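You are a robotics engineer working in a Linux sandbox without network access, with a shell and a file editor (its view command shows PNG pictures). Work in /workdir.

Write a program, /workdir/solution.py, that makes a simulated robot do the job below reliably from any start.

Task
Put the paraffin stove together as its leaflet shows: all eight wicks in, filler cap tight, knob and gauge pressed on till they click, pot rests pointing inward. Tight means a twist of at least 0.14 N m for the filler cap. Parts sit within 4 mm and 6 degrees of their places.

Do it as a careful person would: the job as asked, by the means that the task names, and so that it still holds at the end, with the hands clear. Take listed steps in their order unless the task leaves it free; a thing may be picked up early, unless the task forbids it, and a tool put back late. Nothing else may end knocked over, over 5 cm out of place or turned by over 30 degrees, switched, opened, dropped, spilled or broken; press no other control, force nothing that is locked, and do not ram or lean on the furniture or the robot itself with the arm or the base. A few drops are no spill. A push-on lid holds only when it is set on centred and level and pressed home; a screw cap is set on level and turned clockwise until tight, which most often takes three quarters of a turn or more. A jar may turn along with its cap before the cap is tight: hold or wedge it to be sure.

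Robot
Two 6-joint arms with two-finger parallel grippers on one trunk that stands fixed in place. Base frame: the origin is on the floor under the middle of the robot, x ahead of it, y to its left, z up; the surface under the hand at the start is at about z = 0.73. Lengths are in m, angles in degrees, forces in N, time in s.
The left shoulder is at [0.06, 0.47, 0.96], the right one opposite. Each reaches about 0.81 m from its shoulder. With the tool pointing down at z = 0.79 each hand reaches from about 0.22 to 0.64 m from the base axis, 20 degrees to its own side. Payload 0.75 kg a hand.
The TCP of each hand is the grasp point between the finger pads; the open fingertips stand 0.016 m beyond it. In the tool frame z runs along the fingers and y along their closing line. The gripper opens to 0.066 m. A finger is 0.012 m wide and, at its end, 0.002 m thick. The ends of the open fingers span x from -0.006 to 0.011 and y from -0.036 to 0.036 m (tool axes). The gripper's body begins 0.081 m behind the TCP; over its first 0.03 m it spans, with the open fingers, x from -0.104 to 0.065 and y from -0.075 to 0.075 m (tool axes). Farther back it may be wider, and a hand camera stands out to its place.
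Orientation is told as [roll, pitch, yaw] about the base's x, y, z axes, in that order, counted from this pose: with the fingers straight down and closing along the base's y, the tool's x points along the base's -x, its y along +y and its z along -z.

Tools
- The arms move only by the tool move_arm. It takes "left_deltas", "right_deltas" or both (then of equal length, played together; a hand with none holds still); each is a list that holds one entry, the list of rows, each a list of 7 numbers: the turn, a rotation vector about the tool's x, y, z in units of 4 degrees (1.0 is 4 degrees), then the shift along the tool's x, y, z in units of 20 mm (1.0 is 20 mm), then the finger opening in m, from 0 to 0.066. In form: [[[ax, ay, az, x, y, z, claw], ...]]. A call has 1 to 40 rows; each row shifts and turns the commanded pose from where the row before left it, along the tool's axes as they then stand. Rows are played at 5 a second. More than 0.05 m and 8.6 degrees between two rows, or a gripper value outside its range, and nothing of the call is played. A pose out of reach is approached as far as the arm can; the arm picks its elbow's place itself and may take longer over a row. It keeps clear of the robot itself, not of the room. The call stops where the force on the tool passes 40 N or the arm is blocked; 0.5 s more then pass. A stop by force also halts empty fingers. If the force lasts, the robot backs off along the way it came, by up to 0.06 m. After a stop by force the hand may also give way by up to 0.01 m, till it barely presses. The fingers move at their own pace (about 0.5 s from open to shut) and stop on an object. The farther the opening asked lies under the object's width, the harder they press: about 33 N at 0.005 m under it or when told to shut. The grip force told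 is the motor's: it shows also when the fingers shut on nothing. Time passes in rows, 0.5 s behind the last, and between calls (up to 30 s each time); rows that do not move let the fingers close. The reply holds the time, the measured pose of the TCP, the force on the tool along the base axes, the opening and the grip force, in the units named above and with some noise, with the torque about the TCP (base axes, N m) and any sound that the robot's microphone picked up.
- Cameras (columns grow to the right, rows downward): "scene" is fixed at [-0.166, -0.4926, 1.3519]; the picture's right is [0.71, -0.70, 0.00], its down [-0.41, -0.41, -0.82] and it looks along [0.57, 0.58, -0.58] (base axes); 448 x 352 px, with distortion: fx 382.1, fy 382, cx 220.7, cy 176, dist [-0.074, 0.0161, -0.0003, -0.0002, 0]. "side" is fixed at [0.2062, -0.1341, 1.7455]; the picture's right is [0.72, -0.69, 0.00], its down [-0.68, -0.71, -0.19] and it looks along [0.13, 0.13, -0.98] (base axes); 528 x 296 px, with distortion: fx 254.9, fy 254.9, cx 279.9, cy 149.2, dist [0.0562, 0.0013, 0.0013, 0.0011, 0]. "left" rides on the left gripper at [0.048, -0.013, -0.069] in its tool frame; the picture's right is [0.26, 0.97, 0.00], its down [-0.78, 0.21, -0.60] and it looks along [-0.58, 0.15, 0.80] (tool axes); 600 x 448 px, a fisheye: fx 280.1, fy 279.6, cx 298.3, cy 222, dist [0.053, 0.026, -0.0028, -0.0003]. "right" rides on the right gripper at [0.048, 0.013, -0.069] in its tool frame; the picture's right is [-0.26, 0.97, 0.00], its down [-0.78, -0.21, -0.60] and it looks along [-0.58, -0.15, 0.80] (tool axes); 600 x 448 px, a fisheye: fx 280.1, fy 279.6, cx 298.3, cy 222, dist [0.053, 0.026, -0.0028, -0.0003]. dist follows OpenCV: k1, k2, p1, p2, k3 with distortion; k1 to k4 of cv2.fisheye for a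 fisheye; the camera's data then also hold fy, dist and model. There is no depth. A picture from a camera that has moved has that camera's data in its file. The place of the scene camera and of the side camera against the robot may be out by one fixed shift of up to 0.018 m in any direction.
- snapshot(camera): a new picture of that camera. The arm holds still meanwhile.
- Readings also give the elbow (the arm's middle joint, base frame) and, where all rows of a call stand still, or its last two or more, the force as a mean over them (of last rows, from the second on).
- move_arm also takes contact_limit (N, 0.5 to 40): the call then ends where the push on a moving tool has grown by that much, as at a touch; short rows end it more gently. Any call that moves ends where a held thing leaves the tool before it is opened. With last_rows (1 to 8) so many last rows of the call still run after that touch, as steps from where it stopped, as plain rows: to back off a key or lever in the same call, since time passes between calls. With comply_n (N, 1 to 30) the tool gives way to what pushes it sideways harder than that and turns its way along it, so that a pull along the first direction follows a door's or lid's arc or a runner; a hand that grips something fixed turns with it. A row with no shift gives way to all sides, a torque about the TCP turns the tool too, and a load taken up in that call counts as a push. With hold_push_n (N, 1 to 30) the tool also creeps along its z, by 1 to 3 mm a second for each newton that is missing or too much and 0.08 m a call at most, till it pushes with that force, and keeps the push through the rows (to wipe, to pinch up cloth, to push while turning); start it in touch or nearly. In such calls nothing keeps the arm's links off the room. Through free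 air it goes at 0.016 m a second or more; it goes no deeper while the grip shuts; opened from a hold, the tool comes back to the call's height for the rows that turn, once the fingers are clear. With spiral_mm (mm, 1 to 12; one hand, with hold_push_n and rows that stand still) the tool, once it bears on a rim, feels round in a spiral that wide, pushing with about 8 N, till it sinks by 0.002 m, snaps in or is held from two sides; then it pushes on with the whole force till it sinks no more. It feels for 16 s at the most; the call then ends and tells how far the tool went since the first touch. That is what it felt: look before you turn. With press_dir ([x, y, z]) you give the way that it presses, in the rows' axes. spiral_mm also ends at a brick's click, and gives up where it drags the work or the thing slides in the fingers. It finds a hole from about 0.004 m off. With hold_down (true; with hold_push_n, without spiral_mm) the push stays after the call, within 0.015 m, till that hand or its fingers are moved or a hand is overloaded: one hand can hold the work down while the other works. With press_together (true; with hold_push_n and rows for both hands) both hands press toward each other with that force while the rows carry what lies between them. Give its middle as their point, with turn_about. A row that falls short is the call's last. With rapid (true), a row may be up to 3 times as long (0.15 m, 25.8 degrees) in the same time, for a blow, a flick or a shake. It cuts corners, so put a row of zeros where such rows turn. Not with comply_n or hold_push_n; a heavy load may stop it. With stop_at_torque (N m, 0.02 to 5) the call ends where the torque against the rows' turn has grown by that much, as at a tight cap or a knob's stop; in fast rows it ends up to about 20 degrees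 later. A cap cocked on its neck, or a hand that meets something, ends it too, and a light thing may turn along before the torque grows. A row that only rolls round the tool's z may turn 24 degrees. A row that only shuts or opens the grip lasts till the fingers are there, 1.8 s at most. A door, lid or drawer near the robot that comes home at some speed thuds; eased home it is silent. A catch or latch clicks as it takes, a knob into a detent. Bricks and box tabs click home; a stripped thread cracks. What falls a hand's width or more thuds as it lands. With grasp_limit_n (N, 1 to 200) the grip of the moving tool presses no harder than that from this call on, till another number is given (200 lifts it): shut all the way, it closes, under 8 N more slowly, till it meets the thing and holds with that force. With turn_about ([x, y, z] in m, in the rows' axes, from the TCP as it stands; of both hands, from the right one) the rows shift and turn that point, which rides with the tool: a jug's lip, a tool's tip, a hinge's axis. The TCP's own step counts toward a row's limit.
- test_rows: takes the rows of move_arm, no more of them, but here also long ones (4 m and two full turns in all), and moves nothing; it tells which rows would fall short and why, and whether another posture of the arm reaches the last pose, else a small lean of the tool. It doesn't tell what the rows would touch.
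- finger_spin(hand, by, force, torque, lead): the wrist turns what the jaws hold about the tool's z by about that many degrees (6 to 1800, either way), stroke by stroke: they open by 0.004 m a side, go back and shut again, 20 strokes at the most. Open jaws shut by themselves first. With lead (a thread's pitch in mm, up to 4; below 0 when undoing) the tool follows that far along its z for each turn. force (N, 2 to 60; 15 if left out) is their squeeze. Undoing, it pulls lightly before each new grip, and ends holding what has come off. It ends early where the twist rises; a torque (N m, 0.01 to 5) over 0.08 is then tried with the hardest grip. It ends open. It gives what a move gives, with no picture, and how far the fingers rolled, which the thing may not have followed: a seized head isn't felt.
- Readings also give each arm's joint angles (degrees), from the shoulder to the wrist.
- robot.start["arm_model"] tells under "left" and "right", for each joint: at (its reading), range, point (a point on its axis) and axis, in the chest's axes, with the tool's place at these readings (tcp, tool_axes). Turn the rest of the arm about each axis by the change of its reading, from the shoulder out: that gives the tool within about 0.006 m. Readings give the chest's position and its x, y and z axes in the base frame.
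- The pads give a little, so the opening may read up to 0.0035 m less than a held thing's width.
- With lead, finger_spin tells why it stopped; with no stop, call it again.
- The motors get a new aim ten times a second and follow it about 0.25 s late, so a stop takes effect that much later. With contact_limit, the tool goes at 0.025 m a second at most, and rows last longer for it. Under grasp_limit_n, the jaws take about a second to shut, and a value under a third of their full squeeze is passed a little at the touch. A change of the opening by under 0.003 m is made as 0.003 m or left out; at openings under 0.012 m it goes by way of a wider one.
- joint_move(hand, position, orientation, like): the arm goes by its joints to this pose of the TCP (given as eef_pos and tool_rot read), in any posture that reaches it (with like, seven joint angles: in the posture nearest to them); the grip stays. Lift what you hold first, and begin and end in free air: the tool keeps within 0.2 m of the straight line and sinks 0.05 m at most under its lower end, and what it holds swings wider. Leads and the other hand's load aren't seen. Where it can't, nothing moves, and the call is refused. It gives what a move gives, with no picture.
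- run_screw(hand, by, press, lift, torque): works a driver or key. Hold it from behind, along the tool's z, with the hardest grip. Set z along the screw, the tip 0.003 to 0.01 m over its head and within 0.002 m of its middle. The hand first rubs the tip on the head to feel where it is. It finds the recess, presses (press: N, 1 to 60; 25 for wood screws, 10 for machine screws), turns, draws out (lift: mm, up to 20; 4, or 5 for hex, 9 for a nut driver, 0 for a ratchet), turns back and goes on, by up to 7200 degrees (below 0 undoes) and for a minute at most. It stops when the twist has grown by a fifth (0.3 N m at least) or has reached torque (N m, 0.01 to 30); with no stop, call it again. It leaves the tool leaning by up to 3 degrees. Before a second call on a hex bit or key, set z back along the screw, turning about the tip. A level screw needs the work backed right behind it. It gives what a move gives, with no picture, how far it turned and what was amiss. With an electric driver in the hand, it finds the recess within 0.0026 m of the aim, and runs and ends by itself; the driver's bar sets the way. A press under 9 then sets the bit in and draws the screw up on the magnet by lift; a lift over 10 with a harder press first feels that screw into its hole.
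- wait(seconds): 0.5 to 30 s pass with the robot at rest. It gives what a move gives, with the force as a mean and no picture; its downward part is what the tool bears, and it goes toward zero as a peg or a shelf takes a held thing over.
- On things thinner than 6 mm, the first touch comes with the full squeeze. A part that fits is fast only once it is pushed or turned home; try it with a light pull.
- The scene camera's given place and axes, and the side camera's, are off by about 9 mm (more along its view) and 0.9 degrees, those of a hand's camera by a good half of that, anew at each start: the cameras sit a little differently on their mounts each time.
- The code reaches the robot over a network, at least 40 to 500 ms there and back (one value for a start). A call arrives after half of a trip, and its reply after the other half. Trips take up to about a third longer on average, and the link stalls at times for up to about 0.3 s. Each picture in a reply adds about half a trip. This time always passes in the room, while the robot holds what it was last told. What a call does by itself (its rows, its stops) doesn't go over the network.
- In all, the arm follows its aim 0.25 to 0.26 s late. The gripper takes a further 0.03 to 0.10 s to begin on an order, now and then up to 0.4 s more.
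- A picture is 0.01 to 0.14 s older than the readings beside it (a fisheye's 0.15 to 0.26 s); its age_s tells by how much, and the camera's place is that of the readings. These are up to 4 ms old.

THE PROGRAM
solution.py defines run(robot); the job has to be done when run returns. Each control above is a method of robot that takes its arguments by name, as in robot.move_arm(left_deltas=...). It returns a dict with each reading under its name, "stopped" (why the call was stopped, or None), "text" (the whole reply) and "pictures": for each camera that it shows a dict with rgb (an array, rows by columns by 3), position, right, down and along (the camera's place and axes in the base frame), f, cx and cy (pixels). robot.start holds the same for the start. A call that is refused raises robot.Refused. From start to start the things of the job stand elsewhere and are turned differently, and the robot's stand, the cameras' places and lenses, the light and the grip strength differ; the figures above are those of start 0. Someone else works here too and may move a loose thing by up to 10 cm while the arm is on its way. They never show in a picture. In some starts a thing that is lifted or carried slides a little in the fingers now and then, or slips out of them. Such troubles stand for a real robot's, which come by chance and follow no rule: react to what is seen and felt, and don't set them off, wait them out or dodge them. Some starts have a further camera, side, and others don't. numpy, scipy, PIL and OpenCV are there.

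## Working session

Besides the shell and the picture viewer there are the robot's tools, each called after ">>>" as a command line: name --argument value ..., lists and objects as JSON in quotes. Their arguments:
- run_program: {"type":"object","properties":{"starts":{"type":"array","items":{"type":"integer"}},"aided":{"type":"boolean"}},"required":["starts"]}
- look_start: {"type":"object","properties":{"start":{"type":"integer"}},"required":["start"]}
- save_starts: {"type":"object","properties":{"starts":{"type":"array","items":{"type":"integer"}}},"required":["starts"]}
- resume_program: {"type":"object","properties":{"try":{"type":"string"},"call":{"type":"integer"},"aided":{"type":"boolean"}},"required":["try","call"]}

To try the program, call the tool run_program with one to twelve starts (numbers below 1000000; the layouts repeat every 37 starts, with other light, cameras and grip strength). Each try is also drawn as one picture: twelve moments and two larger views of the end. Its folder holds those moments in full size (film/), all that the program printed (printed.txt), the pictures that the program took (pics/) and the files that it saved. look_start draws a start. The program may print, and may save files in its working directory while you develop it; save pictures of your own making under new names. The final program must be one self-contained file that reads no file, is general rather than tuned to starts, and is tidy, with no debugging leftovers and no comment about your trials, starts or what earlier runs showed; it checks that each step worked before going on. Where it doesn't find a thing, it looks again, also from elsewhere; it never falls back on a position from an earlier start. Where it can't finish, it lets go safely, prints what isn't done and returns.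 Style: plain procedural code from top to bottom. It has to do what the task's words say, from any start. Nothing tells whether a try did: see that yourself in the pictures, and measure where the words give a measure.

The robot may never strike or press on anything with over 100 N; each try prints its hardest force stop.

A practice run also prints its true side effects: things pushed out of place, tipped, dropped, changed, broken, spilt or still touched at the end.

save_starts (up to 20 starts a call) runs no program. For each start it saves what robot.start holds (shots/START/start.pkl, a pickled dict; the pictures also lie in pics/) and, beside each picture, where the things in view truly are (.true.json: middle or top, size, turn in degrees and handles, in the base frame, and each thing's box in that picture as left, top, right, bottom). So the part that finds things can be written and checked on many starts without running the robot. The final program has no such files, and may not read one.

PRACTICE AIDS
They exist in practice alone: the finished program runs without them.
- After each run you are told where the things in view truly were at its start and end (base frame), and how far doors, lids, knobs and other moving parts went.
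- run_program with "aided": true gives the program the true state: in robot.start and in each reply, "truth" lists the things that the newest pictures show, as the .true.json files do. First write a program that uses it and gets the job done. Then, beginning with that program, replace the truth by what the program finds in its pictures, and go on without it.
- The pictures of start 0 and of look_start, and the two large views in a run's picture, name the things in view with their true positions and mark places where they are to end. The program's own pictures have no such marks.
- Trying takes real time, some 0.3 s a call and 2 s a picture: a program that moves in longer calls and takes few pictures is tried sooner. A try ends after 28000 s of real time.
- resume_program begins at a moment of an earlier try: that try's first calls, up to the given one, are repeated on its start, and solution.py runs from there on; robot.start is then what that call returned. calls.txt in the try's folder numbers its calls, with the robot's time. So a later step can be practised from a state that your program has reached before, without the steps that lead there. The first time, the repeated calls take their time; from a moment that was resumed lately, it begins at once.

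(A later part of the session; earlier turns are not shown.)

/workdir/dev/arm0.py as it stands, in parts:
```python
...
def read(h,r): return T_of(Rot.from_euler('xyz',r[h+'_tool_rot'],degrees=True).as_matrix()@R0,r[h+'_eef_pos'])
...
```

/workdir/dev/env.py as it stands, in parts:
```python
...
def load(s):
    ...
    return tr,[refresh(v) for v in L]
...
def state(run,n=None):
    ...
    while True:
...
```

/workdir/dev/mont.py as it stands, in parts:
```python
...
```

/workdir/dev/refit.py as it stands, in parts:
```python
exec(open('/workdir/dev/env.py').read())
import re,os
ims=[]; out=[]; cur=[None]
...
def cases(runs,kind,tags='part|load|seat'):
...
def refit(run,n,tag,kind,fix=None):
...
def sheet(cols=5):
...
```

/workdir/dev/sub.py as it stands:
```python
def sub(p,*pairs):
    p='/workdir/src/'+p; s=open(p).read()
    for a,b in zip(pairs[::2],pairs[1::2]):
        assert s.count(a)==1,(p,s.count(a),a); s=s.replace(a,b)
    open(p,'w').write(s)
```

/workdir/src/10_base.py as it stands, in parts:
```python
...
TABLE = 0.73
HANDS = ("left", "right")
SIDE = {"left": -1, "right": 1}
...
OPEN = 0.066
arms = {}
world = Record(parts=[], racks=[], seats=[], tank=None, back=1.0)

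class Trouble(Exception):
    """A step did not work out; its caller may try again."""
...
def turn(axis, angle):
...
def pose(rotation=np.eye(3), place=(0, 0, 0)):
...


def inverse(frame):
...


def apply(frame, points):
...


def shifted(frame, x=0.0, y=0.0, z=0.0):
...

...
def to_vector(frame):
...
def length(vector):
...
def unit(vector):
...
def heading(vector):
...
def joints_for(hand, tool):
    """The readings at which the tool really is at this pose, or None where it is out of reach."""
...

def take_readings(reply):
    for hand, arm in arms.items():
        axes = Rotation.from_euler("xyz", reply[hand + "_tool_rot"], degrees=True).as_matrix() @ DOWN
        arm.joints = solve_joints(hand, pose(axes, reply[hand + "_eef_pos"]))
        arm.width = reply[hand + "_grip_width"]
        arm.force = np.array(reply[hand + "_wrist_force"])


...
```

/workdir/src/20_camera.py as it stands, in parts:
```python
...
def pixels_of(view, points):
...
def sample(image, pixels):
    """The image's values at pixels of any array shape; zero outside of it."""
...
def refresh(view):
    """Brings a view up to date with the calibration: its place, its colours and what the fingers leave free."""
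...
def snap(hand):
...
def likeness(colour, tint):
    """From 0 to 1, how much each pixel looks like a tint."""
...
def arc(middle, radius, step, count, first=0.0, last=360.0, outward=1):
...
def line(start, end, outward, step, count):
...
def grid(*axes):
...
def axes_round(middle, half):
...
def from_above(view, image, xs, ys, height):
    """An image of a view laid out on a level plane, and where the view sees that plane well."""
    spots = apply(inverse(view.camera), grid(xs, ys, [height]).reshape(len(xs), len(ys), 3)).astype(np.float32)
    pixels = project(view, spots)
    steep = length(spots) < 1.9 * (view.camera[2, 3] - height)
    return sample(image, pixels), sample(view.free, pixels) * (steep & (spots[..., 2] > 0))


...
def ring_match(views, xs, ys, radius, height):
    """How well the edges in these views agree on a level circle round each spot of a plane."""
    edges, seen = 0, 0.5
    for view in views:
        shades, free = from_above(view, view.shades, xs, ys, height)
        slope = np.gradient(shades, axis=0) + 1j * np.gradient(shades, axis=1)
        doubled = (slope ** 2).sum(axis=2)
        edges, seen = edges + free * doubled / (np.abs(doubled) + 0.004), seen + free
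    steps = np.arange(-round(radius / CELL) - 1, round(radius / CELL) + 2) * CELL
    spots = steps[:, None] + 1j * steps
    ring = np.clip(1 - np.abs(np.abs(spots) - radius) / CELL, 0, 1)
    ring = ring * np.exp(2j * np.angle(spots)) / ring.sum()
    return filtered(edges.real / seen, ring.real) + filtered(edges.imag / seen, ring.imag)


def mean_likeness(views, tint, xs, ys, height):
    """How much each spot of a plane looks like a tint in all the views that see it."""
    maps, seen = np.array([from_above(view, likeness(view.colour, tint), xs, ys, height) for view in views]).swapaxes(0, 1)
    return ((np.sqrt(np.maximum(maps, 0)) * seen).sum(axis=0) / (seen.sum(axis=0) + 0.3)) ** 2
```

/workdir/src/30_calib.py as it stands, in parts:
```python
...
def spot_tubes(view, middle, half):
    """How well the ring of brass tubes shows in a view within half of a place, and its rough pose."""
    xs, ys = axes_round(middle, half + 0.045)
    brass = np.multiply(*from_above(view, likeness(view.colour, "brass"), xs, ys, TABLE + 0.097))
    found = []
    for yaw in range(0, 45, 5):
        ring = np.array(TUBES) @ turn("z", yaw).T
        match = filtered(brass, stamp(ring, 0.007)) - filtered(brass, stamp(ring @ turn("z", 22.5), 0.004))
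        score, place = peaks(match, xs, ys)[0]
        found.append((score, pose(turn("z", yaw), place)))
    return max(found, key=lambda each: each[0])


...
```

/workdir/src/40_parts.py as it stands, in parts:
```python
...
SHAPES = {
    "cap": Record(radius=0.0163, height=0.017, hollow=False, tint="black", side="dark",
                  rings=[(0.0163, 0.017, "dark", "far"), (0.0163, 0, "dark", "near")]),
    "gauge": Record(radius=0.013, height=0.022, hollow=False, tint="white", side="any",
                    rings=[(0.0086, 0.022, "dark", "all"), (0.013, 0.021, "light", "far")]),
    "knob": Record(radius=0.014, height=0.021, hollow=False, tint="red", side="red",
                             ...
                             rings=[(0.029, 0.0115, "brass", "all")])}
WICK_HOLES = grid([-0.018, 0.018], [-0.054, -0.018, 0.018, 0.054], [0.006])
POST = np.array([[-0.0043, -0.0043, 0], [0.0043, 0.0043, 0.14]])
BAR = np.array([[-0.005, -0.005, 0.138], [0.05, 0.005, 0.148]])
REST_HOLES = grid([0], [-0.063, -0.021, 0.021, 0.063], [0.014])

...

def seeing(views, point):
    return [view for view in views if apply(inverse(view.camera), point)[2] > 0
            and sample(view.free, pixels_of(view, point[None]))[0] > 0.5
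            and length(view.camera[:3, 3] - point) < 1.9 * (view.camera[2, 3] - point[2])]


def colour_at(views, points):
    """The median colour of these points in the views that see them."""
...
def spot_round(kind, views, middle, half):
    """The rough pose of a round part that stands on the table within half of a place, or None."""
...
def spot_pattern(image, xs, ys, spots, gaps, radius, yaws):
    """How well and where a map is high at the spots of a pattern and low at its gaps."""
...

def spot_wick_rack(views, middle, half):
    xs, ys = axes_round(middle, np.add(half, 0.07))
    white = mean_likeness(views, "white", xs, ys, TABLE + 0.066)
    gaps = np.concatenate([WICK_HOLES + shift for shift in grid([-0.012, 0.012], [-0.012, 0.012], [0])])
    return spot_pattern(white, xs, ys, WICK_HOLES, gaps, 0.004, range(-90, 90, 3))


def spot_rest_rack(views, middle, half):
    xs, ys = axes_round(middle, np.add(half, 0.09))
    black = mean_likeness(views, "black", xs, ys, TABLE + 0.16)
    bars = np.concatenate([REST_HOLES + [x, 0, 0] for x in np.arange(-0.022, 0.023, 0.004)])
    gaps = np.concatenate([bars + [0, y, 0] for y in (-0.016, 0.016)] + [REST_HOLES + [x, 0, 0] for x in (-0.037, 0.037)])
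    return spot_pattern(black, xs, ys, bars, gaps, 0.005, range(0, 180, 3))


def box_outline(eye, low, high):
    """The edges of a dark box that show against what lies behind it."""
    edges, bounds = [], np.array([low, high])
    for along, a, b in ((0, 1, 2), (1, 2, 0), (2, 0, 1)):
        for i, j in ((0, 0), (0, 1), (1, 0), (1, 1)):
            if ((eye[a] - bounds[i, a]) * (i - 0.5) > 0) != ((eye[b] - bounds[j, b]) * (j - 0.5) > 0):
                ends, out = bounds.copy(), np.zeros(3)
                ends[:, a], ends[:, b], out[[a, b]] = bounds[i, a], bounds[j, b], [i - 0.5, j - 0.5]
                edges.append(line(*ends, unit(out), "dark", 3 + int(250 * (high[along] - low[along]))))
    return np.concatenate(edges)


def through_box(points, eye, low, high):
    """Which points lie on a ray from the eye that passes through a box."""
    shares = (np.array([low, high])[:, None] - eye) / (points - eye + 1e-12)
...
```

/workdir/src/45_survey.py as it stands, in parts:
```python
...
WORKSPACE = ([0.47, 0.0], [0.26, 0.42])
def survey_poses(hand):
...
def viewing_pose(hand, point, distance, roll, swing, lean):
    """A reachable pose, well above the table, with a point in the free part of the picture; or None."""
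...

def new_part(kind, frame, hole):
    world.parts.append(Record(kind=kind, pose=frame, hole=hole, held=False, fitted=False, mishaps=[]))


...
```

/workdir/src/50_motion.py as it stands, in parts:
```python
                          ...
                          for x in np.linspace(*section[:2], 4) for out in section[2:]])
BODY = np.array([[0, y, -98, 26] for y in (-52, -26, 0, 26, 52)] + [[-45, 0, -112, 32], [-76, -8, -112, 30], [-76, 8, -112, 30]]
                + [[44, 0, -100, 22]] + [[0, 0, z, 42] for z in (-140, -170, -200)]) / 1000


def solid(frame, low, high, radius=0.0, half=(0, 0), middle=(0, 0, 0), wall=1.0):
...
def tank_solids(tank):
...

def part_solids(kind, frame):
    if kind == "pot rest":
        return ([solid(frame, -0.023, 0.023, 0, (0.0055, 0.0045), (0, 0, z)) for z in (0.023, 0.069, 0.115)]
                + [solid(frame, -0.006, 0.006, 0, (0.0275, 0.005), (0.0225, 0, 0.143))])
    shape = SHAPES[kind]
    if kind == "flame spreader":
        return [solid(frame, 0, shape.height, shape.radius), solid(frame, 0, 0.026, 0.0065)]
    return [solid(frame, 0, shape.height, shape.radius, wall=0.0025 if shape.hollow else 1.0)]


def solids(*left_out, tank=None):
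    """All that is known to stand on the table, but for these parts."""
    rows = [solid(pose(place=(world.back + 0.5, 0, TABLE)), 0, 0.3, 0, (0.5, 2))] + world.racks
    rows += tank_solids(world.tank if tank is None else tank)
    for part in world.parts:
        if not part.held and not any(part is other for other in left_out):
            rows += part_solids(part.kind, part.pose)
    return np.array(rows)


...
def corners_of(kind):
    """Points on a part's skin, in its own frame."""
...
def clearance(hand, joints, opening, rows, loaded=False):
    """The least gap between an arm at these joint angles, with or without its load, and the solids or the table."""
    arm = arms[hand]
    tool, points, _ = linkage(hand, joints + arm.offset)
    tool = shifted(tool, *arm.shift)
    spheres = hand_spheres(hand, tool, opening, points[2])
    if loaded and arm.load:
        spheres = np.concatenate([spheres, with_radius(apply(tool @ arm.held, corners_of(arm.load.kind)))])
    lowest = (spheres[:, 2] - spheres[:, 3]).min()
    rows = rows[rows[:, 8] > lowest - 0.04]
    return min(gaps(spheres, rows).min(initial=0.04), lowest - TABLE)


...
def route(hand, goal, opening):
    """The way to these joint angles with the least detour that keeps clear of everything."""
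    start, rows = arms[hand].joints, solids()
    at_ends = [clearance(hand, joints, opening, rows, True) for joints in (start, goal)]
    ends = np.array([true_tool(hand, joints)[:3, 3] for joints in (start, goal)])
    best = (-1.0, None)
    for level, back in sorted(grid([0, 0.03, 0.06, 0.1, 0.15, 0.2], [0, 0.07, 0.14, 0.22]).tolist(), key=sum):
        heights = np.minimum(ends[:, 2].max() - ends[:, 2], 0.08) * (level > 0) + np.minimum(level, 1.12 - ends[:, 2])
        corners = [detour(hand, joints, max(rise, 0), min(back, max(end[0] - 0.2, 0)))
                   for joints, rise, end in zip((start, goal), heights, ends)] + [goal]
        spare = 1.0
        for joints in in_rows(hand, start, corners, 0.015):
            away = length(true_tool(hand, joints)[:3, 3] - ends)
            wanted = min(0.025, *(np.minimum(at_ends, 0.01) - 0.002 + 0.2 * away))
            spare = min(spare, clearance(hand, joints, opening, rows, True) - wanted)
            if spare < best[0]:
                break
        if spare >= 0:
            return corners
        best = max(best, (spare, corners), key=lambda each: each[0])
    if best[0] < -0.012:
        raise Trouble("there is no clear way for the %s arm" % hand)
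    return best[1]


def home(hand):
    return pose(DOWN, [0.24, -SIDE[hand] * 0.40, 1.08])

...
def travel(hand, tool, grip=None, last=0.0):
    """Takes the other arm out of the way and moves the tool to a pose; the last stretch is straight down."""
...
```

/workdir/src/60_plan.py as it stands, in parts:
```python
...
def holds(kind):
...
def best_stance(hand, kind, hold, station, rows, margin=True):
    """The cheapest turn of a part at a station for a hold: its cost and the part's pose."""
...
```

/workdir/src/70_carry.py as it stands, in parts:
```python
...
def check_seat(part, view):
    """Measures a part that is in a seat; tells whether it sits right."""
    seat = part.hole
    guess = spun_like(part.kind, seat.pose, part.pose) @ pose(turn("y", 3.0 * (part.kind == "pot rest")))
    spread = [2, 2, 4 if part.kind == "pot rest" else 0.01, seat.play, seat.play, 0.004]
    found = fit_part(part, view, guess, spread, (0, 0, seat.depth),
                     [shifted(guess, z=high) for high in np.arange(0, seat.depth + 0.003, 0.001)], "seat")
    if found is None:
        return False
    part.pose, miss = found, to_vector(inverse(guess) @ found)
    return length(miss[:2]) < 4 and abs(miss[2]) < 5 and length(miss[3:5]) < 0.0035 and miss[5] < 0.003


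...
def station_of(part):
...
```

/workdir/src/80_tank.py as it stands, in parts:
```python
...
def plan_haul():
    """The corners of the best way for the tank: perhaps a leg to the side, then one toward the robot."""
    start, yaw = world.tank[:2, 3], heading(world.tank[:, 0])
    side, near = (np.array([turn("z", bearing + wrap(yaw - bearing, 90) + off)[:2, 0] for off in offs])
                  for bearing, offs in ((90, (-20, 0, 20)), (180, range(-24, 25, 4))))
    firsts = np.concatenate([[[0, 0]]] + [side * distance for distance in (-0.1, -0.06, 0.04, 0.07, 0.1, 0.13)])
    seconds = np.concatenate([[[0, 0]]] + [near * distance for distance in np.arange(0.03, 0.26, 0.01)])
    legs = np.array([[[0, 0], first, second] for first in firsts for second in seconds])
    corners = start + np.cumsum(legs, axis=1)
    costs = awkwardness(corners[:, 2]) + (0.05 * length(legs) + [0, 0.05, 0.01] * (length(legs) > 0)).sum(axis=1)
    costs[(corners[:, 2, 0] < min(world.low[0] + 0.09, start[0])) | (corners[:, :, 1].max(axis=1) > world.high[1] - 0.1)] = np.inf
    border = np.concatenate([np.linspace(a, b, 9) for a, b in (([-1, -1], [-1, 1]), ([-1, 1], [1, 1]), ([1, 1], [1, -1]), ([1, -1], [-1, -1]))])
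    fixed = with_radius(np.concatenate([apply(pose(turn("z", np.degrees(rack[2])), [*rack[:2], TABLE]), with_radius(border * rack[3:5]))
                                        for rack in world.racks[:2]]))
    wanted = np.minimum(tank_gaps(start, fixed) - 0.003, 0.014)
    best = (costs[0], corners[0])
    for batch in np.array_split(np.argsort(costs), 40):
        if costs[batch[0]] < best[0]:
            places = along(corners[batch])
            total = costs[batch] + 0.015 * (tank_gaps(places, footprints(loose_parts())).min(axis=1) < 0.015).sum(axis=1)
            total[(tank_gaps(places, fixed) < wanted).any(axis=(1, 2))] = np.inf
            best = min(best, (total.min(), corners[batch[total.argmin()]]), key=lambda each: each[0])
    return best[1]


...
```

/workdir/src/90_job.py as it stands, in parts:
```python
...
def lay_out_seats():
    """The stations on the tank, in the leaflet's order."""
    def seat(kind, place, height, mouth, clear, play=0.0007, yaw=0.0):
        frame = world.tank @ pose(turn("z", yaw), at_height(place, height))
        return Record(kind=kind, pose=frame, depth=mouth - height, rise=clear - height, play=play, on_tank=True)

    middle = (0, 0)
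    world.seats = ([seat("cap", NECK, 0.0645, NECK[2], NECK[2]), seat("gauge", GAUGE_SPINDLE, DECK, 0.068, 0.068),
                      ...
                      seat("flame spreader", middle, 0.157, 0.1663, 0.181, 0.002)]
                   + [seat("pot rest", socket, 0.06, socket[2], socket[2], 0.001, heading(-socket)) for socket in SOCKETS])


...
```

View /workdir/v/m.jpg

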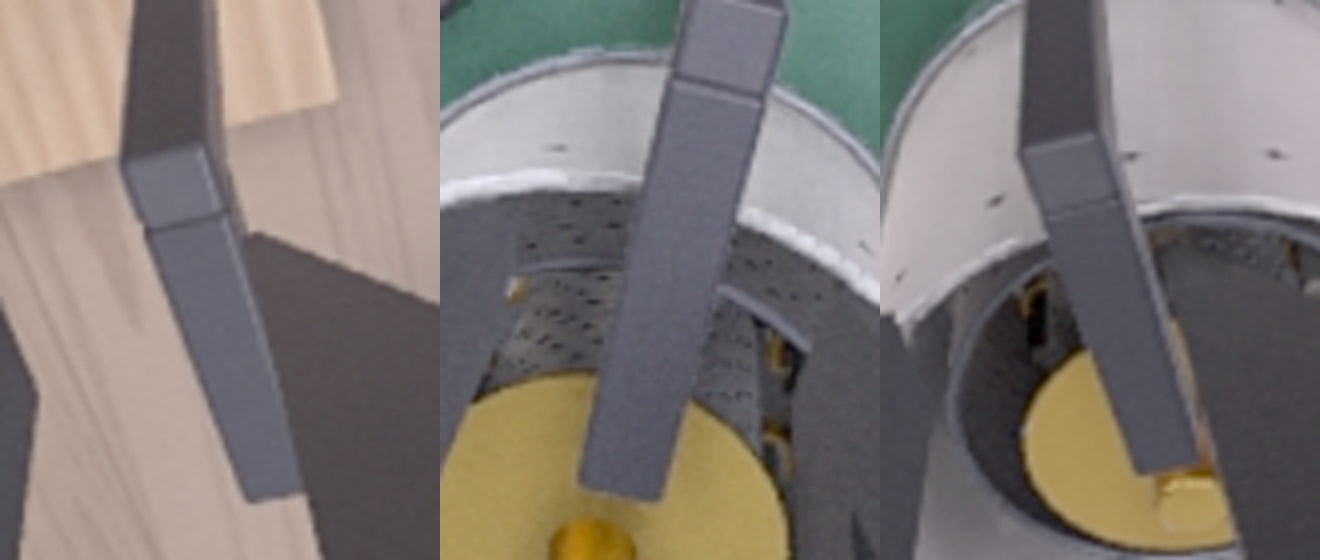

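```bash
cd /workdir; cat > /tmp/e1.py <<'EOF'
import sys; sys.path.insert(0,'/workdir/dev')
from sub import sub
sub('40_parts.py',
'''tint="black", side="dark",
                  rings=[(0.0163, 0.017, "dark", "far"), (0.0163, 0, "dark", "near")]),''','''tint="black", side="any",
                  rings=[(0.0163, 0.017, "any", "far"), (0.0163, 0, "any", "near")]),''',
'''POST = np.array([[-0.0043, -0.0043, 0], [0.0043, 0.0043, 0.14]])
BAR = np.array([[-0.005, -0.005, 0.138], [0.05, 0.005, 0.148]])
REST_HOLES = grid([0], [-0.063, -0.021, 0.021, 0.063], [0.014])''',
'''POST = np.array([[-0.0047, -0.0047, 0], [0.0047, 0.0047, 0.148]])
BAR = np.array([[0.0047, -0.0047, 0.138], [0.05, 0.0047, 0.148]])
REST_HOLES = grid([0], [-0.063, -0.021, 0.021, 0.063], [0.016])''',
'''    """The edges of a dark box that show against what lies behind it."""''','''    """The edges of a box that show against what lies behind it, and those of its lighter top."""''',
'''            if ((eye[a] - bounds[i, a]) * (i - 0.5) > 0) != ((eye[b] - bounds[j, b]) * (j - 0.5) > 0):
                ends, out = bounds.copy(), np.zeros(3)
                ends[:, a], ends[:, b], out[[a, b]] = bounds[i, a], bounds[j, b], [i - 0.5, j - 0.5]
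                edges.append(line(*ends, unit(out), "dark", 3 + int(250 * (high[along] - low[along]))))
''','''            ends, out = bounds.copy(), np.zeros(3)
            ends[:, a], ends[:, b], out[[a, b]] = bounds[i, a], bounds[j, b], [i - 0.5, j - 0.5]
            faces, count = np.count_nonzero((eye - ends[0]) * out > 0), 4 + int(250 * (high[along] - low[along]))
            if faces == 1:
                edges.append(line(*ends, unit(out), "any", count))
            elif faces == 2 and out[2] > 0:
                edges.append(line(*ends, unit(out * [1, 1, 0]), "light", count))
''')
sub('90_job.py','seat("pot rest", socket, 0.06,','seat("pot rest", socket, 0.058,')
EOF
python3 /tmp/e1.py; cat > /tmp/a.py <<'EOF'
exec(open('/workdir/dev/refit.py').read())
C=list(cases(['030_start7'],'pot rest'))
def fix(part,tag):
    if tag=='load': arms[V.hand].held=arms[V.hand].held@pose(place=(0,0,0.002 if V.call==468 else 0.005))
    elif V.call==461: part.pose=shifted(part.pose,z=0.002)
    elif tag=='seat': part.hole.pose[2,3]=TABLE+0.058
    else: part.pose[2,3]=TABLE+0.058
for w,wb in ((0.0044,0.0044),(0.005,0.005),(0.0047,0.0047)):
    POST[:,:2]=[[-w,-w],[w,w]]; BAR[:,1]=[-wb,wb]; BAR[0,0]=w; ims.clear(); print(w)
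    for c in C: print('  ',c[1],*refit(*c[:4],fix))
sheet()
EOF
python3 /tmp/a.py
```

```text
0.0044
   461 True  part pot rest 0.79/92 [ 0.5 1.1 -0.3 -2.7 1. -0. ] te [1.3 2.6 0.8] tilt 3
   468 True  load pot rest 0.95/86 [-0.4 0.1 -0.8 -1.2 -0.3 -0.2] te [1.6 0.4 0.7] tilt 1
   477 True  seat pot rest 0.65/83 [ 0.4 -2. 0.6 0.5 1. -3.3] te [0.8 1. 1.7] tilt 1
   480 True  part pot rest 0.49/67 [ 0.3 -0.3 1.3 -9.1 0.2 -0.2] te [ 7.1 2.5 -0.4] tilt 1
   487 True  load pot rest 0.45/61 [-0. -5. 0.1 2.8 0.2 -4.4] te [0.6 2. 1.8] tilt 5
0.005
   461 True  part pot rest 0.63/71 [ 0. -0. -0.4 -0. -0. -0.3] te [0.8 1.3 0.7] tilt 3
   468 True  load pot rest 0.69/63 [-0.2 0.8 -1.5 -1.1 -0.3 -2. ] te [0.7 0.9 2.8] tilt 1
   477 True  seat pot rest 0.72/86 [-0.1 -2.4 0.5 2. 0.2 -3.5] te [-0.1 1.3 1.9] tilt 1
   480 True  part pot rest 0.57/76 [ 1.1 0.7 0.9 -6.7 2.2 0. ] te [3.5 1.5 0.2] tilt 1
   487 True  load pot rest 0.65/85 [-0.2 -2.7 -0.1 -1.4 -0.2 -3.8] te [0.9 0.8 1.9] tilt 5
0.0047
   461 True  part pot rest 0.84/97 [ 0.2 0.4 -0.4 -1.1 0.4 -0.3] te [1. 1.9 0.8] tilt 3
   468 True  load pot rest 0.95/86 [-0.3 0.5 -1.2 -1.2 -0.3 -1.1] te [1.2 0.7 1.7] tilt 1
   477 True  seat pot rest 0.78/94 [-0. -2.3 0.5 1.7 0.3 -3.9] te [-0. 1.3 2.3] tilt 1
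   480 True  part pot rest 0.63/84 [ 1. 3.3 1. -9.2 2.1 -0.2] te [2.8 1.5 1.6] tilt 1
   487 True  load pot rest 0.60/79 [-0.1 -2.8 -0.2 -2.3 -0.4 0.4] te [ 1.2 -0.2 -2.4] tilt 5
```

View /workdir/v/m.jpg

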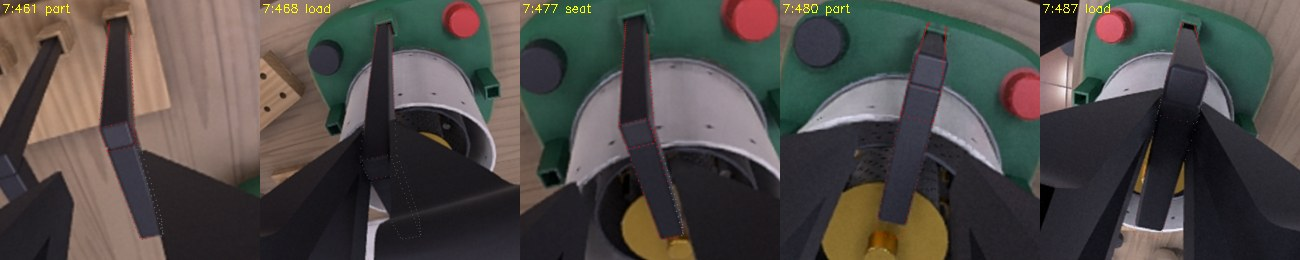

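```bash
cd /workdir; cat > /tmp/e1.py <<'EOF'
import sys; sys.path.insert(0,'/workdir/dev')
from sub import sub
sub('40_parts.py','''POST = np.array([[-0.0047, -0.0047, 0], [0.0047, 0.0047, 0.148]])
BAR = np.array([[0.0047, -0.0047, 0.138], [0.05, 0.0047, 0.148]])''','''POST = np.array([[-0.0046, -0.0046, 0], [0.0046, 0.0046, 0.148]])
BAR = np.array([[0.0046, -0.0046, 0.138], [0.05, 0.0046, 0.148]])''')
sub('90_job.py','seat("pot rest", socket, 0.058,','seat("pot rest", socket, DECK,')
sub('70_carry.py','turn("y", 3.0 * (part.kind == "pot rest"))','turn("y", 0.8 * (part.kind == "pot rest"))')
EOF
python3 /tmp/e1.py; cat > /tmp/a.py <<'EOF'
exec(open('/workdir/dev/env.py').read())
state('030_start3'); lay_out_seats(); p=world.parts[0]; print(p.kind,p.pose[:3,3],world.seats[0].pose[:3,3],world.back,world.tank[:3,3])
for h in HANDS:
  for hold in holds('cap'):
    print(h,int(np.degrees(np.arccos(-hold.tool[2,2])).round()),'%.1f %.1f'%(best_stance(h,'cap',hold,station_of(p),solids(p))[0],best_stance(h,'cap',hold,world.seats[0],solids(p))[0]),end=' | ')
print()
for q in world.parts[:7]: print(q.kind,q.pose[:2,3],end='; ')
EOF
python3 /tmp/a.py
```

```text
cap [0.36 0.21 0.73] [0.49 0.14 0.79] 0.6881476590302961 [0.42 0.07 0.73]
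left 20 inf 0.1 | left 10 inf 0.1 | left 0 inf 0.0 | left 10 inf 0.1 | left 20 inf 0.1 | left 30 inf 0.2 | left 40 inf 0.3 | left 50 inf 0.7 | right 20 inf inf | right 10 inf inf | right 0 inf inf | right 10 inf inf | right 20 inf inf | right 30 inf inf | right 40 inf inf | right 50 inf inf | 
cap [0.36 0.21]; gauge [0.27 0.02]; knob [0.35 0.28]; inner sleeve [0.29 0.23]; outer sleeve [0.43 0.26]; heat shield [0.6  0.23]; flame spreader [0.29 0.16]; 
```

```bash
cd /workdir; cat > /tmp/a.py <<'EOF'
exec(open('/workdir/dev/env.py').read())
state('030_start3'); lay_out_seats(); p=world.parts[0]; hold=holds('cap')[2]; print(p.pose)
for spin in range(0,360,30):
    t=p.pose@pose(turn('z',spin))@hold.tool; j=joints_for('left',t)
    if j is None: continue
    print(spin,j.round(),[(q.kind[:3],round(1000*clearance('left',j,hold.opening,np.array(part_solids(q.kind,q.pose))),1)) for q in world.parts[:7] if clearance('left',j,hold.opening,np.array(part_solids(q.kind,q.pose)))<0.004], round(1000*clearance('left',j,hold.opening,np.array(tank_solids(world.tank))),1))
EOF
python3 /tmp/a.py
```

```text
[[ 1.    0.01 -0.    0.36]
 [-0.01  1.    0.    0.21]
 [ 0.   -0.    1.    0.73]
 [ 0.    0.    0.    1.  ]]
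0 [ 41.  32. 109.   1.  40.  39.] [] -9.0
30 [ 41.  31. 109.   1.  39.  69.] [('inn', np.float64(3.2))] -9.0
60 [ 41.  31. 110.   1.  39.  99.] [('inn', np.float64(1.0))] -2.0
90 [ 41.  31. 110.   1.  39. 129.] [('inn', np.float64(-0.3)), ('out', np.float64(-1.0))] 5.2
120 [ 41.  31. 111.   1.  39. 159.] [('inn', np.float64(2.4)), ('out', np.float64(1.0))] 1.6
180 [  42.   31.  110.    1.   39. -140.] [] -8.9
210 [  42.   31.  110.    1.   39. -110.] [('inn', np.float64(0.1))] -9.7
240 [ 42.  31. 110.   1.  39. -80.] [('inn', np.float64(1.2))] -4.9
270 [ 42.  31. 109.   1.  40. -50.] [('inn', np.float64(-0.8)), ('out', np.float64(-1.0))] 5.2
300 [ 42.  32. 109.   1.  40. -20.] [('out', np.float64(1.0))] 4.6
330 [ 41.  32. 109.   1.  40.   9.] [('inn', np.float64(1.1)), ('out', np.float64(-0.6))] -9.0
```

```bash
cd /workdir; ls /tmp/world*.pkl | wc -l; ls runs/*/survey.pkl | tail -14 | tr '\n' ' '; cat dev/cal.py | head -40; grep -h -o 'stopped in row [0-9]* ([a-z]* hand): [a-zA-Z ,]*' runs/*/texts.txt | sed 's/stopped in row [0-9]* ([a-z]* hand)//' | sort | uniq -c | sort -rn | head; grep -h -o -i 'heard[^\n]*' runs/*/texts.txt | sort | uniq -c
```

```text
12
runs/012_start0/survey.pkl runs/012_start1/survey.pkl runs/012_start10/survey.pkl runs/012_start11/survey.pkl runs/012_start2/survey.pkl runs/012_start3/survey.pkl runs/012_start4/survey.pkl runs/012_start5/survey.pkl runs/012_start6/survey.pkl runs/012_start7/survey.pkl runs/012_start8/survey.pkl runs/012_start9/survey.pkl exec(open('/workdir/dev/env.py').read())
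def calib(s,verbose=False):
    tr,L=load(s); S=[]
    for h in HANDS:
        V=[v for v in L if v.hand==h]; fv=[v for v in V if v.tag=='fing']
        arms[h].grey=np.median(fv[0].rgb[fv[0].free>0],axis=0)*0.6
        for v in fv: refresh(v)
        fit_fingers(h,fv)
        for v in V: refresh(v)
        S+=sight_tank(V[2:],[0.52,0.05],0.22)
    m=adjust_arms(S)
    for h in HANDS: arms[h].grey=plate_grey([v for v in S if v.hand==h])
    for v in L: refresh(v)
    S=[v for v in L if v.tag!='fing' and measure_tank(v,world.tank,[1,1,1,.003,.003,.003])]
    m=adjust_arms(S)
    for v in L: refresh(v)
    return tr,L,S,m
import os
def calibrated(s,redo=False):
    f=f'/tmp/cal{s}.pkl'
    if redo or not os.path.exists(f):
        tr,L,S,m=calib(s); pickle.dump((dict(arms),world.tank,m),open(f,'wb')); return tr,L
    tr,L=load(s); a,world.tank,m=pickle.load(open(f,'rb')); arms.update(a)
    return tr,[refresh(v) for v in L]
def topdown(V,z,xs,ys):
    spots=grid(xs,ys,[z]).reshape(len(xs),len(ys),3); C=[]
    for v in V:
        U=pixels_of(v,spots); d=unit(spots-v.camera[:3,3]); w=sample(v.free,U)*(apply(inverse(v.camera),spots)[...,2]>0.02)*d[...,2]**2/length(spots-v.camera[:3,3])**0.2
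        C.append((w,sample(np.clip(v.rgb/arms[v.hand].grey*135,0,255).astype(np.uint8),U)))
    b=np.argmax([c[0] for c in C],0); im=np.take_along_axis(np.array([c[1] for c in C]),b[None,...,None],0)[0]
    return im[::-1,::-1,::-1].copy()
def zoom(v,p,half=0.03,size=200,up=True):
    """perspective re-render centred on world point p, upright"""
    e=v.camera[:3,3]; z=unit(np.asarray(p)-e); x=unit(np.cross(z,[0,0,1.])); y=np.cross(z,x); a=np.linspace(-half,half,size)
    P=np.asarray(p)+a[None,:,None]*x+a[:,None,None]*y; U=pixels_of(v,P).astype(np.float32)
    return cv2.remap(np.clip(v.rgb/arms[v.hand].grey*135,0,255).astype(np.uint8),U[...,0],U[...,1],cv2.INTER_CUBIC)[...,::-1].copy()
def seeing(V,p): 
    return [v for v in V if sample(v.free,pixels_of(v,np.array([p])))[0]>0.5 and apply(inverse(v.camera),p)[2]>0]
def tilt(v,p): return np.degrees(np.arccos(unit(v.camera[:3,3]-p)[2]))
def plane_mean(items,origin,ux,uy,hx,hy,res=0.0005):
      8 : it sank and bears again, or is held from two sides
      6 : the torque grew by the amount asked
      3 : the held thing left the tool
      1 : the force on the tool passed its limit at 
      7 heard: s
```

```bash
cd /workdir; grep -l 'held thing left' runs/*/texts.txt; grep -h -B6 'held thing left' runs/*/log.txt | cut -c1-170 | tail -40; grep -h 'passed its limit' runs/*/log.txt | cut -c1-200; grep -B12 'passed its limit' runs/030_start7/log.txt | cut -c1-140
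```

```text
runs/013_start0/texts.txt
runs/013_start1/texts.txt
runs/013_start2/texts.txt
 100 pull right [ 0.546 -0.046] [0.353 0.005] [-0.    -0.084  0.084] lean 0
 103    tank 0.69/126 [-0.003  0.254  0.088  0.351]
 104    settle 0 [2.9 2.8 6.1]
 105    settle 1 [2.9 2.9 4.2]
 106    settle 2 [1.  0.9 1.6]
 108    width 0.0169
 109    !!  STOP stopped in row 30 (right hand): the held thing left the tool; the commanded pose is now the measured one
 109    pulled [ 0.083 -0.696 -0.463] [24.2 -7.1 -1.1] [1.5 2.8 0.7] 0.0 stopped in row 30 (right hand): the held thing left the tool; the commanded pose is now the measu
--
 103    tank 0.70/122 [-0.127  0.157  0.082  0.203]
 104    settle 0 [-1.4  2.8  3. ]
 105    settle 1 [0.3 3.2 4.9]
 106    settle 2 [0.2 2.6 3.5]
 107    settle 3 [0.5 1.3 3.1]
 109    width 0.0169
 110    !!  STOP stopped in row 36 (right hand): the held thing left the tool; the commanded pose is now the measured one
 110    pulled [ 0.763 -0.206 -0.48 ] [ 6.  -2.9 -2. ] [-0.7 -1.8  0.3] 0.0 stopped in row 36 (right hand): the held thing left the tool; the commanded pose is now the me
--
  82    lowered [-0.6  0.8  2.5] [-3.6  4.2 11.4] w 0.0254 
  85    gauge 0.77/37 [ 0.  -0.   0.  -1.5 -0.7 -0.2]
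  85 pull left [0.562 0.058] [0.394 0.033] [0.    0.084 0.084] lean 8
  87    tank 0.68/115 [-0.052  0.444  0.793  0.181]
  88    settle 0 [ 0.  -0.5  1.1]
  90    width 0.0168
  91    !!  STOP stopped in row 23 (left hand): the held thing left the tool; the commanded pose is now the measured one
  91    pulled [ 0.168 -0.471  0.14 ] [29.1  4.   2.5] [-1.2  0.5 -0.3] 0.0 stopped in row 23 (left hand): the held thing left the tool; the commanded pose is now the mea
 230    !!  STOP stopped in row 4 (left hand): the force on the tool passed its limit at 42 N (the readings are from after the stop); the commanded pose is now the measured one
 220    settle 0 [ 0.5  2.7 -2.1]
 221    settle 1 [ 0.663  0.327 -0.415]
 222    !!  STOP stopped in row 3 (left hand): it sank and bears again, or is held from two sides; the commanded pose is now the measured on
 223    anchor [ 0.004 -0.021  0.038 -0.001 -0.017  0.005]
 223    felt [-65.  -66.   61.2] [-0.6  0.9  8.1]  STOP stopped in row 3 (left hand): it sank and bears again, or is held from two sides; th
 224    press 14 [ 4.2 -5.3 12.2]  [-64.9 -66.   61.2]
 225    press 21 [ 6.2 -7.4 14. ]  [-65.  -66.1  61.1]
 226    press 28 [ 7.  -7.8 14.7]  [-65.1 -66.2  61.2]
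 227    press 35 [  7.1 -10.1  26.4]  [-65.  -66.1  61.1]
 228    press 42 [  6.8 -11.8  29.1]  [-65.1 -66.2  60.9]
 229    !! heard: snap
 229    press 49 [  9.2 -13.8  26.8] heard: snap [-71.9 -70.   48.6]
 230    !!  STOP stopped in row 4 (left hand): the force on the tool passed its limit at 42 N (the readings are from after the stop); the co
```

```bash
cd /workdir; cat > /tmp/e1.py <<'EOF'
import sys; sys.path.insert(0,'/workdir/dev')
from sub import sub
sub('10_base.py',
'world = Record(parts=[], racks=[], seats=[], tank=None, back=1.0)','world = Record(parts=[], racks={}, holes=[], seats=[], tank=None, back=1.0, clicks=0)',
'''def take_readings(reply):
''','''def take_readings(reply):
    world.clicks += "heard: snap" in reply.get("text", "")
''')
sub('20_camera.py',
'''    """An image of a view laid out on a level plane, and where the view sees that plane well."""''',
'''    """An image of a view laid out on a level plane, and how well the view sees each spot: best from straight above."""''',
'''    steep = length(spots) < 1.9 * (view.camera[2, 3] - height)
    return sample(image, pixels), sample(view.free, pixels) * (steep & (spots[..., 2] > 0))''',
'''    steep = np.float32(view.camera[2, 3] - height) / length(spots)
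    return sample(image, pixels), sample(view.free, pixels) * ((steep > 0.53) & (spots[..., 2] > 0)) * steep ** 4''',
'edges, seen = 0, 0.5','edges, seen = 0, 0.2','(seen.sum(axis=0) + 0.3)','(seen.sum(axis=0) + 0.1)')
sub('30_calib.py',
'''    brass = np.multiply(*from_above(view, likeness(view.colour, "brass"), xs, ys, TABLE + 0.097))
    found = []
''','''    brass, seen = from_above(view, likeness(view.colour, "brass"), xs, ys, TABLE + 0.097)
    brass, found = brass * (seen > 0), []
''')
sub('40_parts.py',
'''def seeing(views, point):
    return [view for view in views if apply(inverse(view.camera), point)[2] > 0
            and sample(view.free, pixels_of(view, point[None]))[0] > 0.5
            and length(view.camera[:3, 3] - point) < 1.9 * (view.camera[2, 3] - point[2])]
''','''def seeing(views, point, count=3):
    """The views that have a point in their free part and look at it most steeply."""
    views = [view for view in views if apply(inverse(view.camera), point)[2] > 0
             and sample(view.free, pixels_of(view, point[None]))[0] > 0.5]
    return sorted(views, key=lambda view: unit(point - view.camera[:3, 3])[2])[:count]
''',
'''def spot_wick_rack(views, middle, half):
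    xs, ys = axes_round(middle, np.add(half, 0.07))
    white = mean_likeness(views, "white", xs, ys, TABLE + 0.066)
    gaps = np.concatenate([WICK_HOLES + shift for shift in grid([-0.012, 0.012], [-0.012, 0.012], [0])])
    return spot_pattern(white, xs, ys, WICK_HOLES, gaps, 0.004, range(-90, 90, 3))


def spot_rest_rack(views, middle, half):
    xs, ys = axes_round(middle, np.add(half, 0.09))
    black = mean_likeness(views, "black", xs, ys, TABLE + 0.16)
    bars = np.concatenate([REST_HOLES + [x, 0, 0] for x in np.arange(-0.022, 0.023, 0.004)])
    gaps = np.concatenate([bars + [0, y, 0] for y in (-0.016, 0.016)] + [REST_HOLES + [x, 0, 0] for x in (-0.037, 0.037)])
    return spot_pattern(black, xs, ys, bars, gaps, 0.005, range(0, 180, 3))
''','''def spot_rack(kind, views, middle, half, yaws, holes):
    """How well and where the tops of the wicks or pot rests in these holes of their rack show."""
    xs, ys = axes_round(middle, np.add(half, 0.1))
    if kind == "wick":
        white = mean_likeness(views, "white", xs, ys, TABLE + 0.066)
        gaps = np.concatenate([holes + shift for shift in grid([-0.012, 0.012], [-0.012, 0.012], [0])])
        return spot_pattern(white, xs, ys, holes, gaps, 0.004, yaws)
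    black = mean_likeness(views, "black", xs, ys, TABLE + 0.16)
    bars = np.concatenate([holes + [x, 0, 0] for x in np.arange(0.009, 0.054, 0.004)])
    gaps = np.concatenate([bars + [0, y, 0] for y in (-0.016, 0.016)] + [holes + [x, 0, 0] for x in (-0.006, 0.068)])
    return spot_pattern(black, xs, ys, bars, gaps, 0.005, yaws)


def spot_tank(views, middle, half, yaws):
    """How well and where the tank's green deck shows, whatever stands on it."""
    xs, ys = axes_round(middle, half + 0.15)
    border = np.concatenate([arc(corner, 0.045, "any", 7, heading(corner) - 45, heading(corner) + 45)
                             for corner in grid([-0.057, 0.057], [-0.057, 0.057], [0])]
                            + [line(*np.array([[0.102, -0.057, 0], [0.102, 0.057, 0]]) @ turn("z", yaw).T, turn("z", yaw)[:, 0], "any", 11)
                               for yaw in range(0, 360, 90)])
    inside, outside = (border[:, :3] + way * border[:, 6:9] for way in (-0.009, 0.012))
    return spot_pattern(mean_likeness(views, "green", xs, ys, TABLE + 0.04), xs, ys, inside, outside, 0.007, yaws)
''',
'''WICK_HOLES = grid([-0.018, 0.018], [-0.054, -0.018, 0.018, 0.054], [0.006])
''','',
'''REST_HOLES = grid([0], [-0.063, -0.021, 0.021, 0.063], [0.016])
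''','''RACKS = {"wick": Record(holes=grid([-0.018, 0.018], [-0.054, -0.018, 0.018, 0.054], [0.006]), depth=0.02, rise=0.062, tilt=0),
         "pot rest": Record(holes=grid([0], [-0.063, -0.021, 0.021, 0.063], [0.016]), depth=0.028, rise=0.03, tilt=3.3)}
''')
s=open('/workdir/src/45_survey.py').read()
s=s[:s.index('def new_part')]+'''def look_round(roll):
    """Views of the whole table; with a roll, more of them from other places and with the hands turned by it."""
    views = []
    for hand in HANDS:
        points = grid([0.36, 0.58], [-SIDE[hand] * 0.24, -SIDE[hand] * 0.06], [TABLE + 0.03]) if roll else []
        for tool in survey_poses(hand) + [viewing_pose(hand, point, 0.3, SIDE[hand] * roll, 0, 0) for point in points]:
            if tool is not None:
                travel(hand, tool, OPEN)
                views.append(snap(hand))
    return views


def find_parts(views):
    """Notes where each part and the two racks stand."""
    loose = {kind: spot_round(kind, views, *WORKSPACE) for kind in SHAPES if kind != "wick"}
    racks = {kind: spot_rack(kind, views, *WORKSPACE, range(0, 180, 3), rack.holes) for kind, rack in RACKS.items()}
    LOG("racks", [round(float(match), 2) for match, _ in racks.values()])  #dev
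    missing = [kind for kind, frame in loose.items() if frame is None] + [kind for kind, (match, _) in racks.items() if match < 0.2]
    if missing:
        raise Trouble("not in sight: " + ", ".join(missing))
    posts = np.concatenate([RACKS["pot rest"].holes + [0.003, 0, height] for height in (0.06, 0.08)])
    ways = [racks["pot rest"][1], racks["pot rest"][1] @ pose(turn("z", 180), (0.062, 0, 0))]
    world.racks = {"wick": racks["wick"][1], "pot rest": max(ways, key=lambda rack: sum(
        likeness(colour_at(views, apply(rack, [post])), "soot") for post in posts))}
    world.holes = [Record(kind=kind, pose=world.racks[kind] @ pose(turn("y", rack.tilt), place), place=place, depth=rack.depth,
                          rise=rack.rise, on_tank=False) for kind, rack in RACKS.items() for place in rack.holes]
    standing = [(kind, frame, None) for kind, frame in loose.items()] + [(hole.kind, hole.pose, hole) for hole in world.holes]
    world.parts = [Record(kind=kind, pose=frame, hole=hole, held=False, fitted=False, goal=None, mishaps=[]) for kind, frame, hole in standing]
    skin = np.concatenate([apply(part.pose, corners_of(part.kind)) for part in world.parts])
    world.low, world.high = skin[:, :2].min(axis=0), skin[:, :2].max(axis=0)
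    world.back = max(world.high[0] + 0.025, world.tank[0, 3] + 0.16)
'''
open('/workdir/src/45_survey.py','w').write(s)
sub('50_motion.py',
'''BODY = np.array([[0, y, -98, 26] for y in (-52, -26, 0, 26, 52)] + [[-45, 0, -112, 32], [-76, -8, -112, 30], [-76, 8, -112, 30]]
                + [[44, 0, -100, 22]] + [[0, 0, z, 42] for z in (-140, -170, -200)]) / 1000
''','''BODY = np.array(grid([-17, 17], np.linspace(-68, 68, 9), [-88, -104], [9]).tolist() + [[0, y, -96, 16] for y in range(-60, 61, 24)]
                + [[-45, 0, -112, 32], [-76, -8, -112, 30], [-76, 8, -112, 30], [44, 0, -100, 22]]
                + [[0, 0, z, 42] for z in (-140, -170, -200)]) / 1000
''',
'''def part_solids(kind, frame):
''','''def rack_solids():
    """The bases of the two racks, and the pot rests' sleeves on theirs."""
    if not world.racks:
        return []
    wicks, rests = world.racks["wick"], world.racks["pot rest"]
    return [solid(wicks, 0, 0.026, 0, (0.036, 0.072)), solid(rests, 0, 0.016, 0, (0.05, 0.082), (0.027, 0, 0)),
            solid(rests, 0, 0.044, 0, (0.009, 0.072))]


def part_solids(kind, frame):
''',
'''0, 0.3, 0, (0.5, 2))] + world.racks
''','''0, 0.3, 0, (0.5, 2))] + rack_solids()
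''',
'''    """The least gap between an arm at these joint angles, with or without its load, and the solids or the table."""''',
'''    """The least gap between an arm, with or without its load, and the solids or the table; the bulky parts need more."""''',
'''    lowest = (spheres[:, 2] - spheres[:, 3]).min()
    rows = rows[rows[:, 8] > lowest - 0.04]
    return min(gaps(spheres, rows).min(initial=0.04), lowest - TABLE)
''','''    lowest = spheres[:, 2] - spheres[:, 3]
    gap = np.minimum(gaps(spheres, rows[rows[:, 8] > lowest.min() - 0.04]).min(axis=1, initial=0.04), lowest - TABLE)
    return (gap - (spheres[:, 3] > 0) * np.clip(gap * 2 / 3, 0, 0.008)).min()
''',
'''        if spare >= 0:
            return corners
        best = max(best, (spare, corners), key=lambda each: each[0])
    if best[0] < -0.012:
        raise Trouble("there is no clear way for the %s arm" % hand)
    return best[1]
''','''        best = max(best, (spare, corners), key=lambda each: each[0])
        if spare >= 0:
            break
    if best[0] < 0: LOG("   route spare %.1f" % (1000 * best[0]))  #dev
    if best[0] < -0.012:
        raise Trouble("there is no clear way for the %s arm" % hand)
    return list(np.repeat(best[1], [2, 2, 1], axis=0))
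''')
sub('80_tank.py','for rack in world.racks[:2]]))','for rack in rack_solids()[:2]]))')
EOF
python3 /tmp/e1.py; cat >> dev/env.py <<'EOF'
def survey_views(run):
    """calibrated survey views of a run, and the truth seen in them"""
    if 'survey' in run:
        a,w=pickle.load(open('/tmp/world%s.pkl'%run[6:],'rb')); arms.update(a); world.tank=w['tank']; world.old=w
        return [refresh(v) for v in pickle.load(open('/workdir/runs/012_start%s/survey.pkl'%run[6:],'rb'))[1] if v.tag!='fing']
    fs=sorted(glob.glob('/workdir/runs/%s/views/*.pkl'%run)); V=[]
    for f in fs:
        v,a,w=pickle.load(open(f,'rb'))
        if w['parts']: break
        v=Record(**v); v.rgb=cv2.imdecode(v.png,1)
        if v.tool[2,2]<-0.7 or v.tool[2,3]<1.05: V.append(v)
    n,a,w=pickle.load(open(glob.glob('/workdir/runs/%s/ck/*surveyed*'%run)[0],'rb')); arms.update(a); world.tank=w['tank']; world.old=w
    return [refresh(v) for v in V]
EOF
ls runs/028_start4/ck runs/028_start2/ck | head -5; cat > /tmp/a.py <<'EOF'
exec(open('/workdir/dev/env.py').read())
def LOG(*a): print(*a,end=' ')
for run in ['survey%d'%k for k in range(12)]+['030_start0','030_start3','030_start5','030_start7']:
    V=survey_views(run); print(run,len(V),end=' '); t0=time.time()
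    try: find_parts(V)
    except Trouble as e: print(e); continue
    d=[min(length(p.pose[:2,3]-q.pose[:2,3]) for q in world.old['parts'] if q.kind==p.kind)*1000 for p in world.parts]
    m,f=spot_tank(V,[0.5,0],0.2,heading(world.tank[:,0])+np.arange(-42,43,3)+1)
    print('max d %.1f'%max(d),'tank %.2f'%m,to_vector(inverse(world.tank)@f)[2:5]*[1,1e3,1e3],'%.1fs'%(time.time()-t0))
EOF
python3 /tmp/a.py
```

```text
runs/028_start2/ck:
0057_surveyed.pkl
0116_cap.pkl
survey0 22 racks [0.64, 0.64] max d 2.0 tank 0.49 [ 1.   -0.03  1.64] 10.2s
survey1 22 racks [0.69, 0.65] max d 1.1 tank 0.50 [ 1.   -0.24  1.56] 9.9s
survey2 22 racks [0.61, 0.54] max d 1.1 tank 0.48 [ 1.    0.21 -0.1 ] 9.4s
survey3 22 racks [0.55, 0.44] max d 2.0 tank 0.50 [ 1.    0.74 -0.34] 9.3s
survey4 22 racks [0.59, 0.68] max d 3.9 tank 0.51 [ 1.   -0.01 -0.18] 9.8s
survey5 22 racks [0.65, 0.56] max d 2.8 tank 0.48 [ 1.    0.53 -0.73] 9.8s
survey6 22 racks [0.37, 0.67] max d 4.6 tank 0.38 [ 1.   -2.47  2.12] 10.2s
survey7 22 racks [0.62, 0.54] max d 4.7 tank 0.48 [ 1.   -0.32  0.97] 10.1s
survey8 22 racks [0.66, 0.61] max d 2.0 tank 0.50 [ 1.   -1.11  1.  ] 10.5s
survey9 22 racks [0.65, 0.66] max d 5.1 tank 0.50 [ 1.   -0.3   0.28] 10.8s
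survey10 22 racks [0.61, 0.51] max d 2.0 tank 0.49 [ 1.   -1.3   1.49] 10.3s
survey11 22 racks [0.7, 0.68] max d 1.9 tank 0.49 [ 1.   -1.04  0.04] 10.0s
030_start0 22 racks [0.6, 0.65] max d 3.0 tank 0.50 [1.   0.02 0.5 ] 10.0s
030_start3 22 racks [0.55, 0.68] max d 2.8 tank 0.50 [ 1.    0.6  -1.87] 10.2s
030_start5 22 racks [0.59, 0.65] max d 4.0 tank 0.49 [ 1.    0.33 -0.67] 10.4s
030_start7 22 racks [0.58, 0.54] max d 1.0 tank 0.50 [ 1.   -1.78 -0.35] 10.0sls: cannot access 'runs/028_start4/ck': No such file or directory
```

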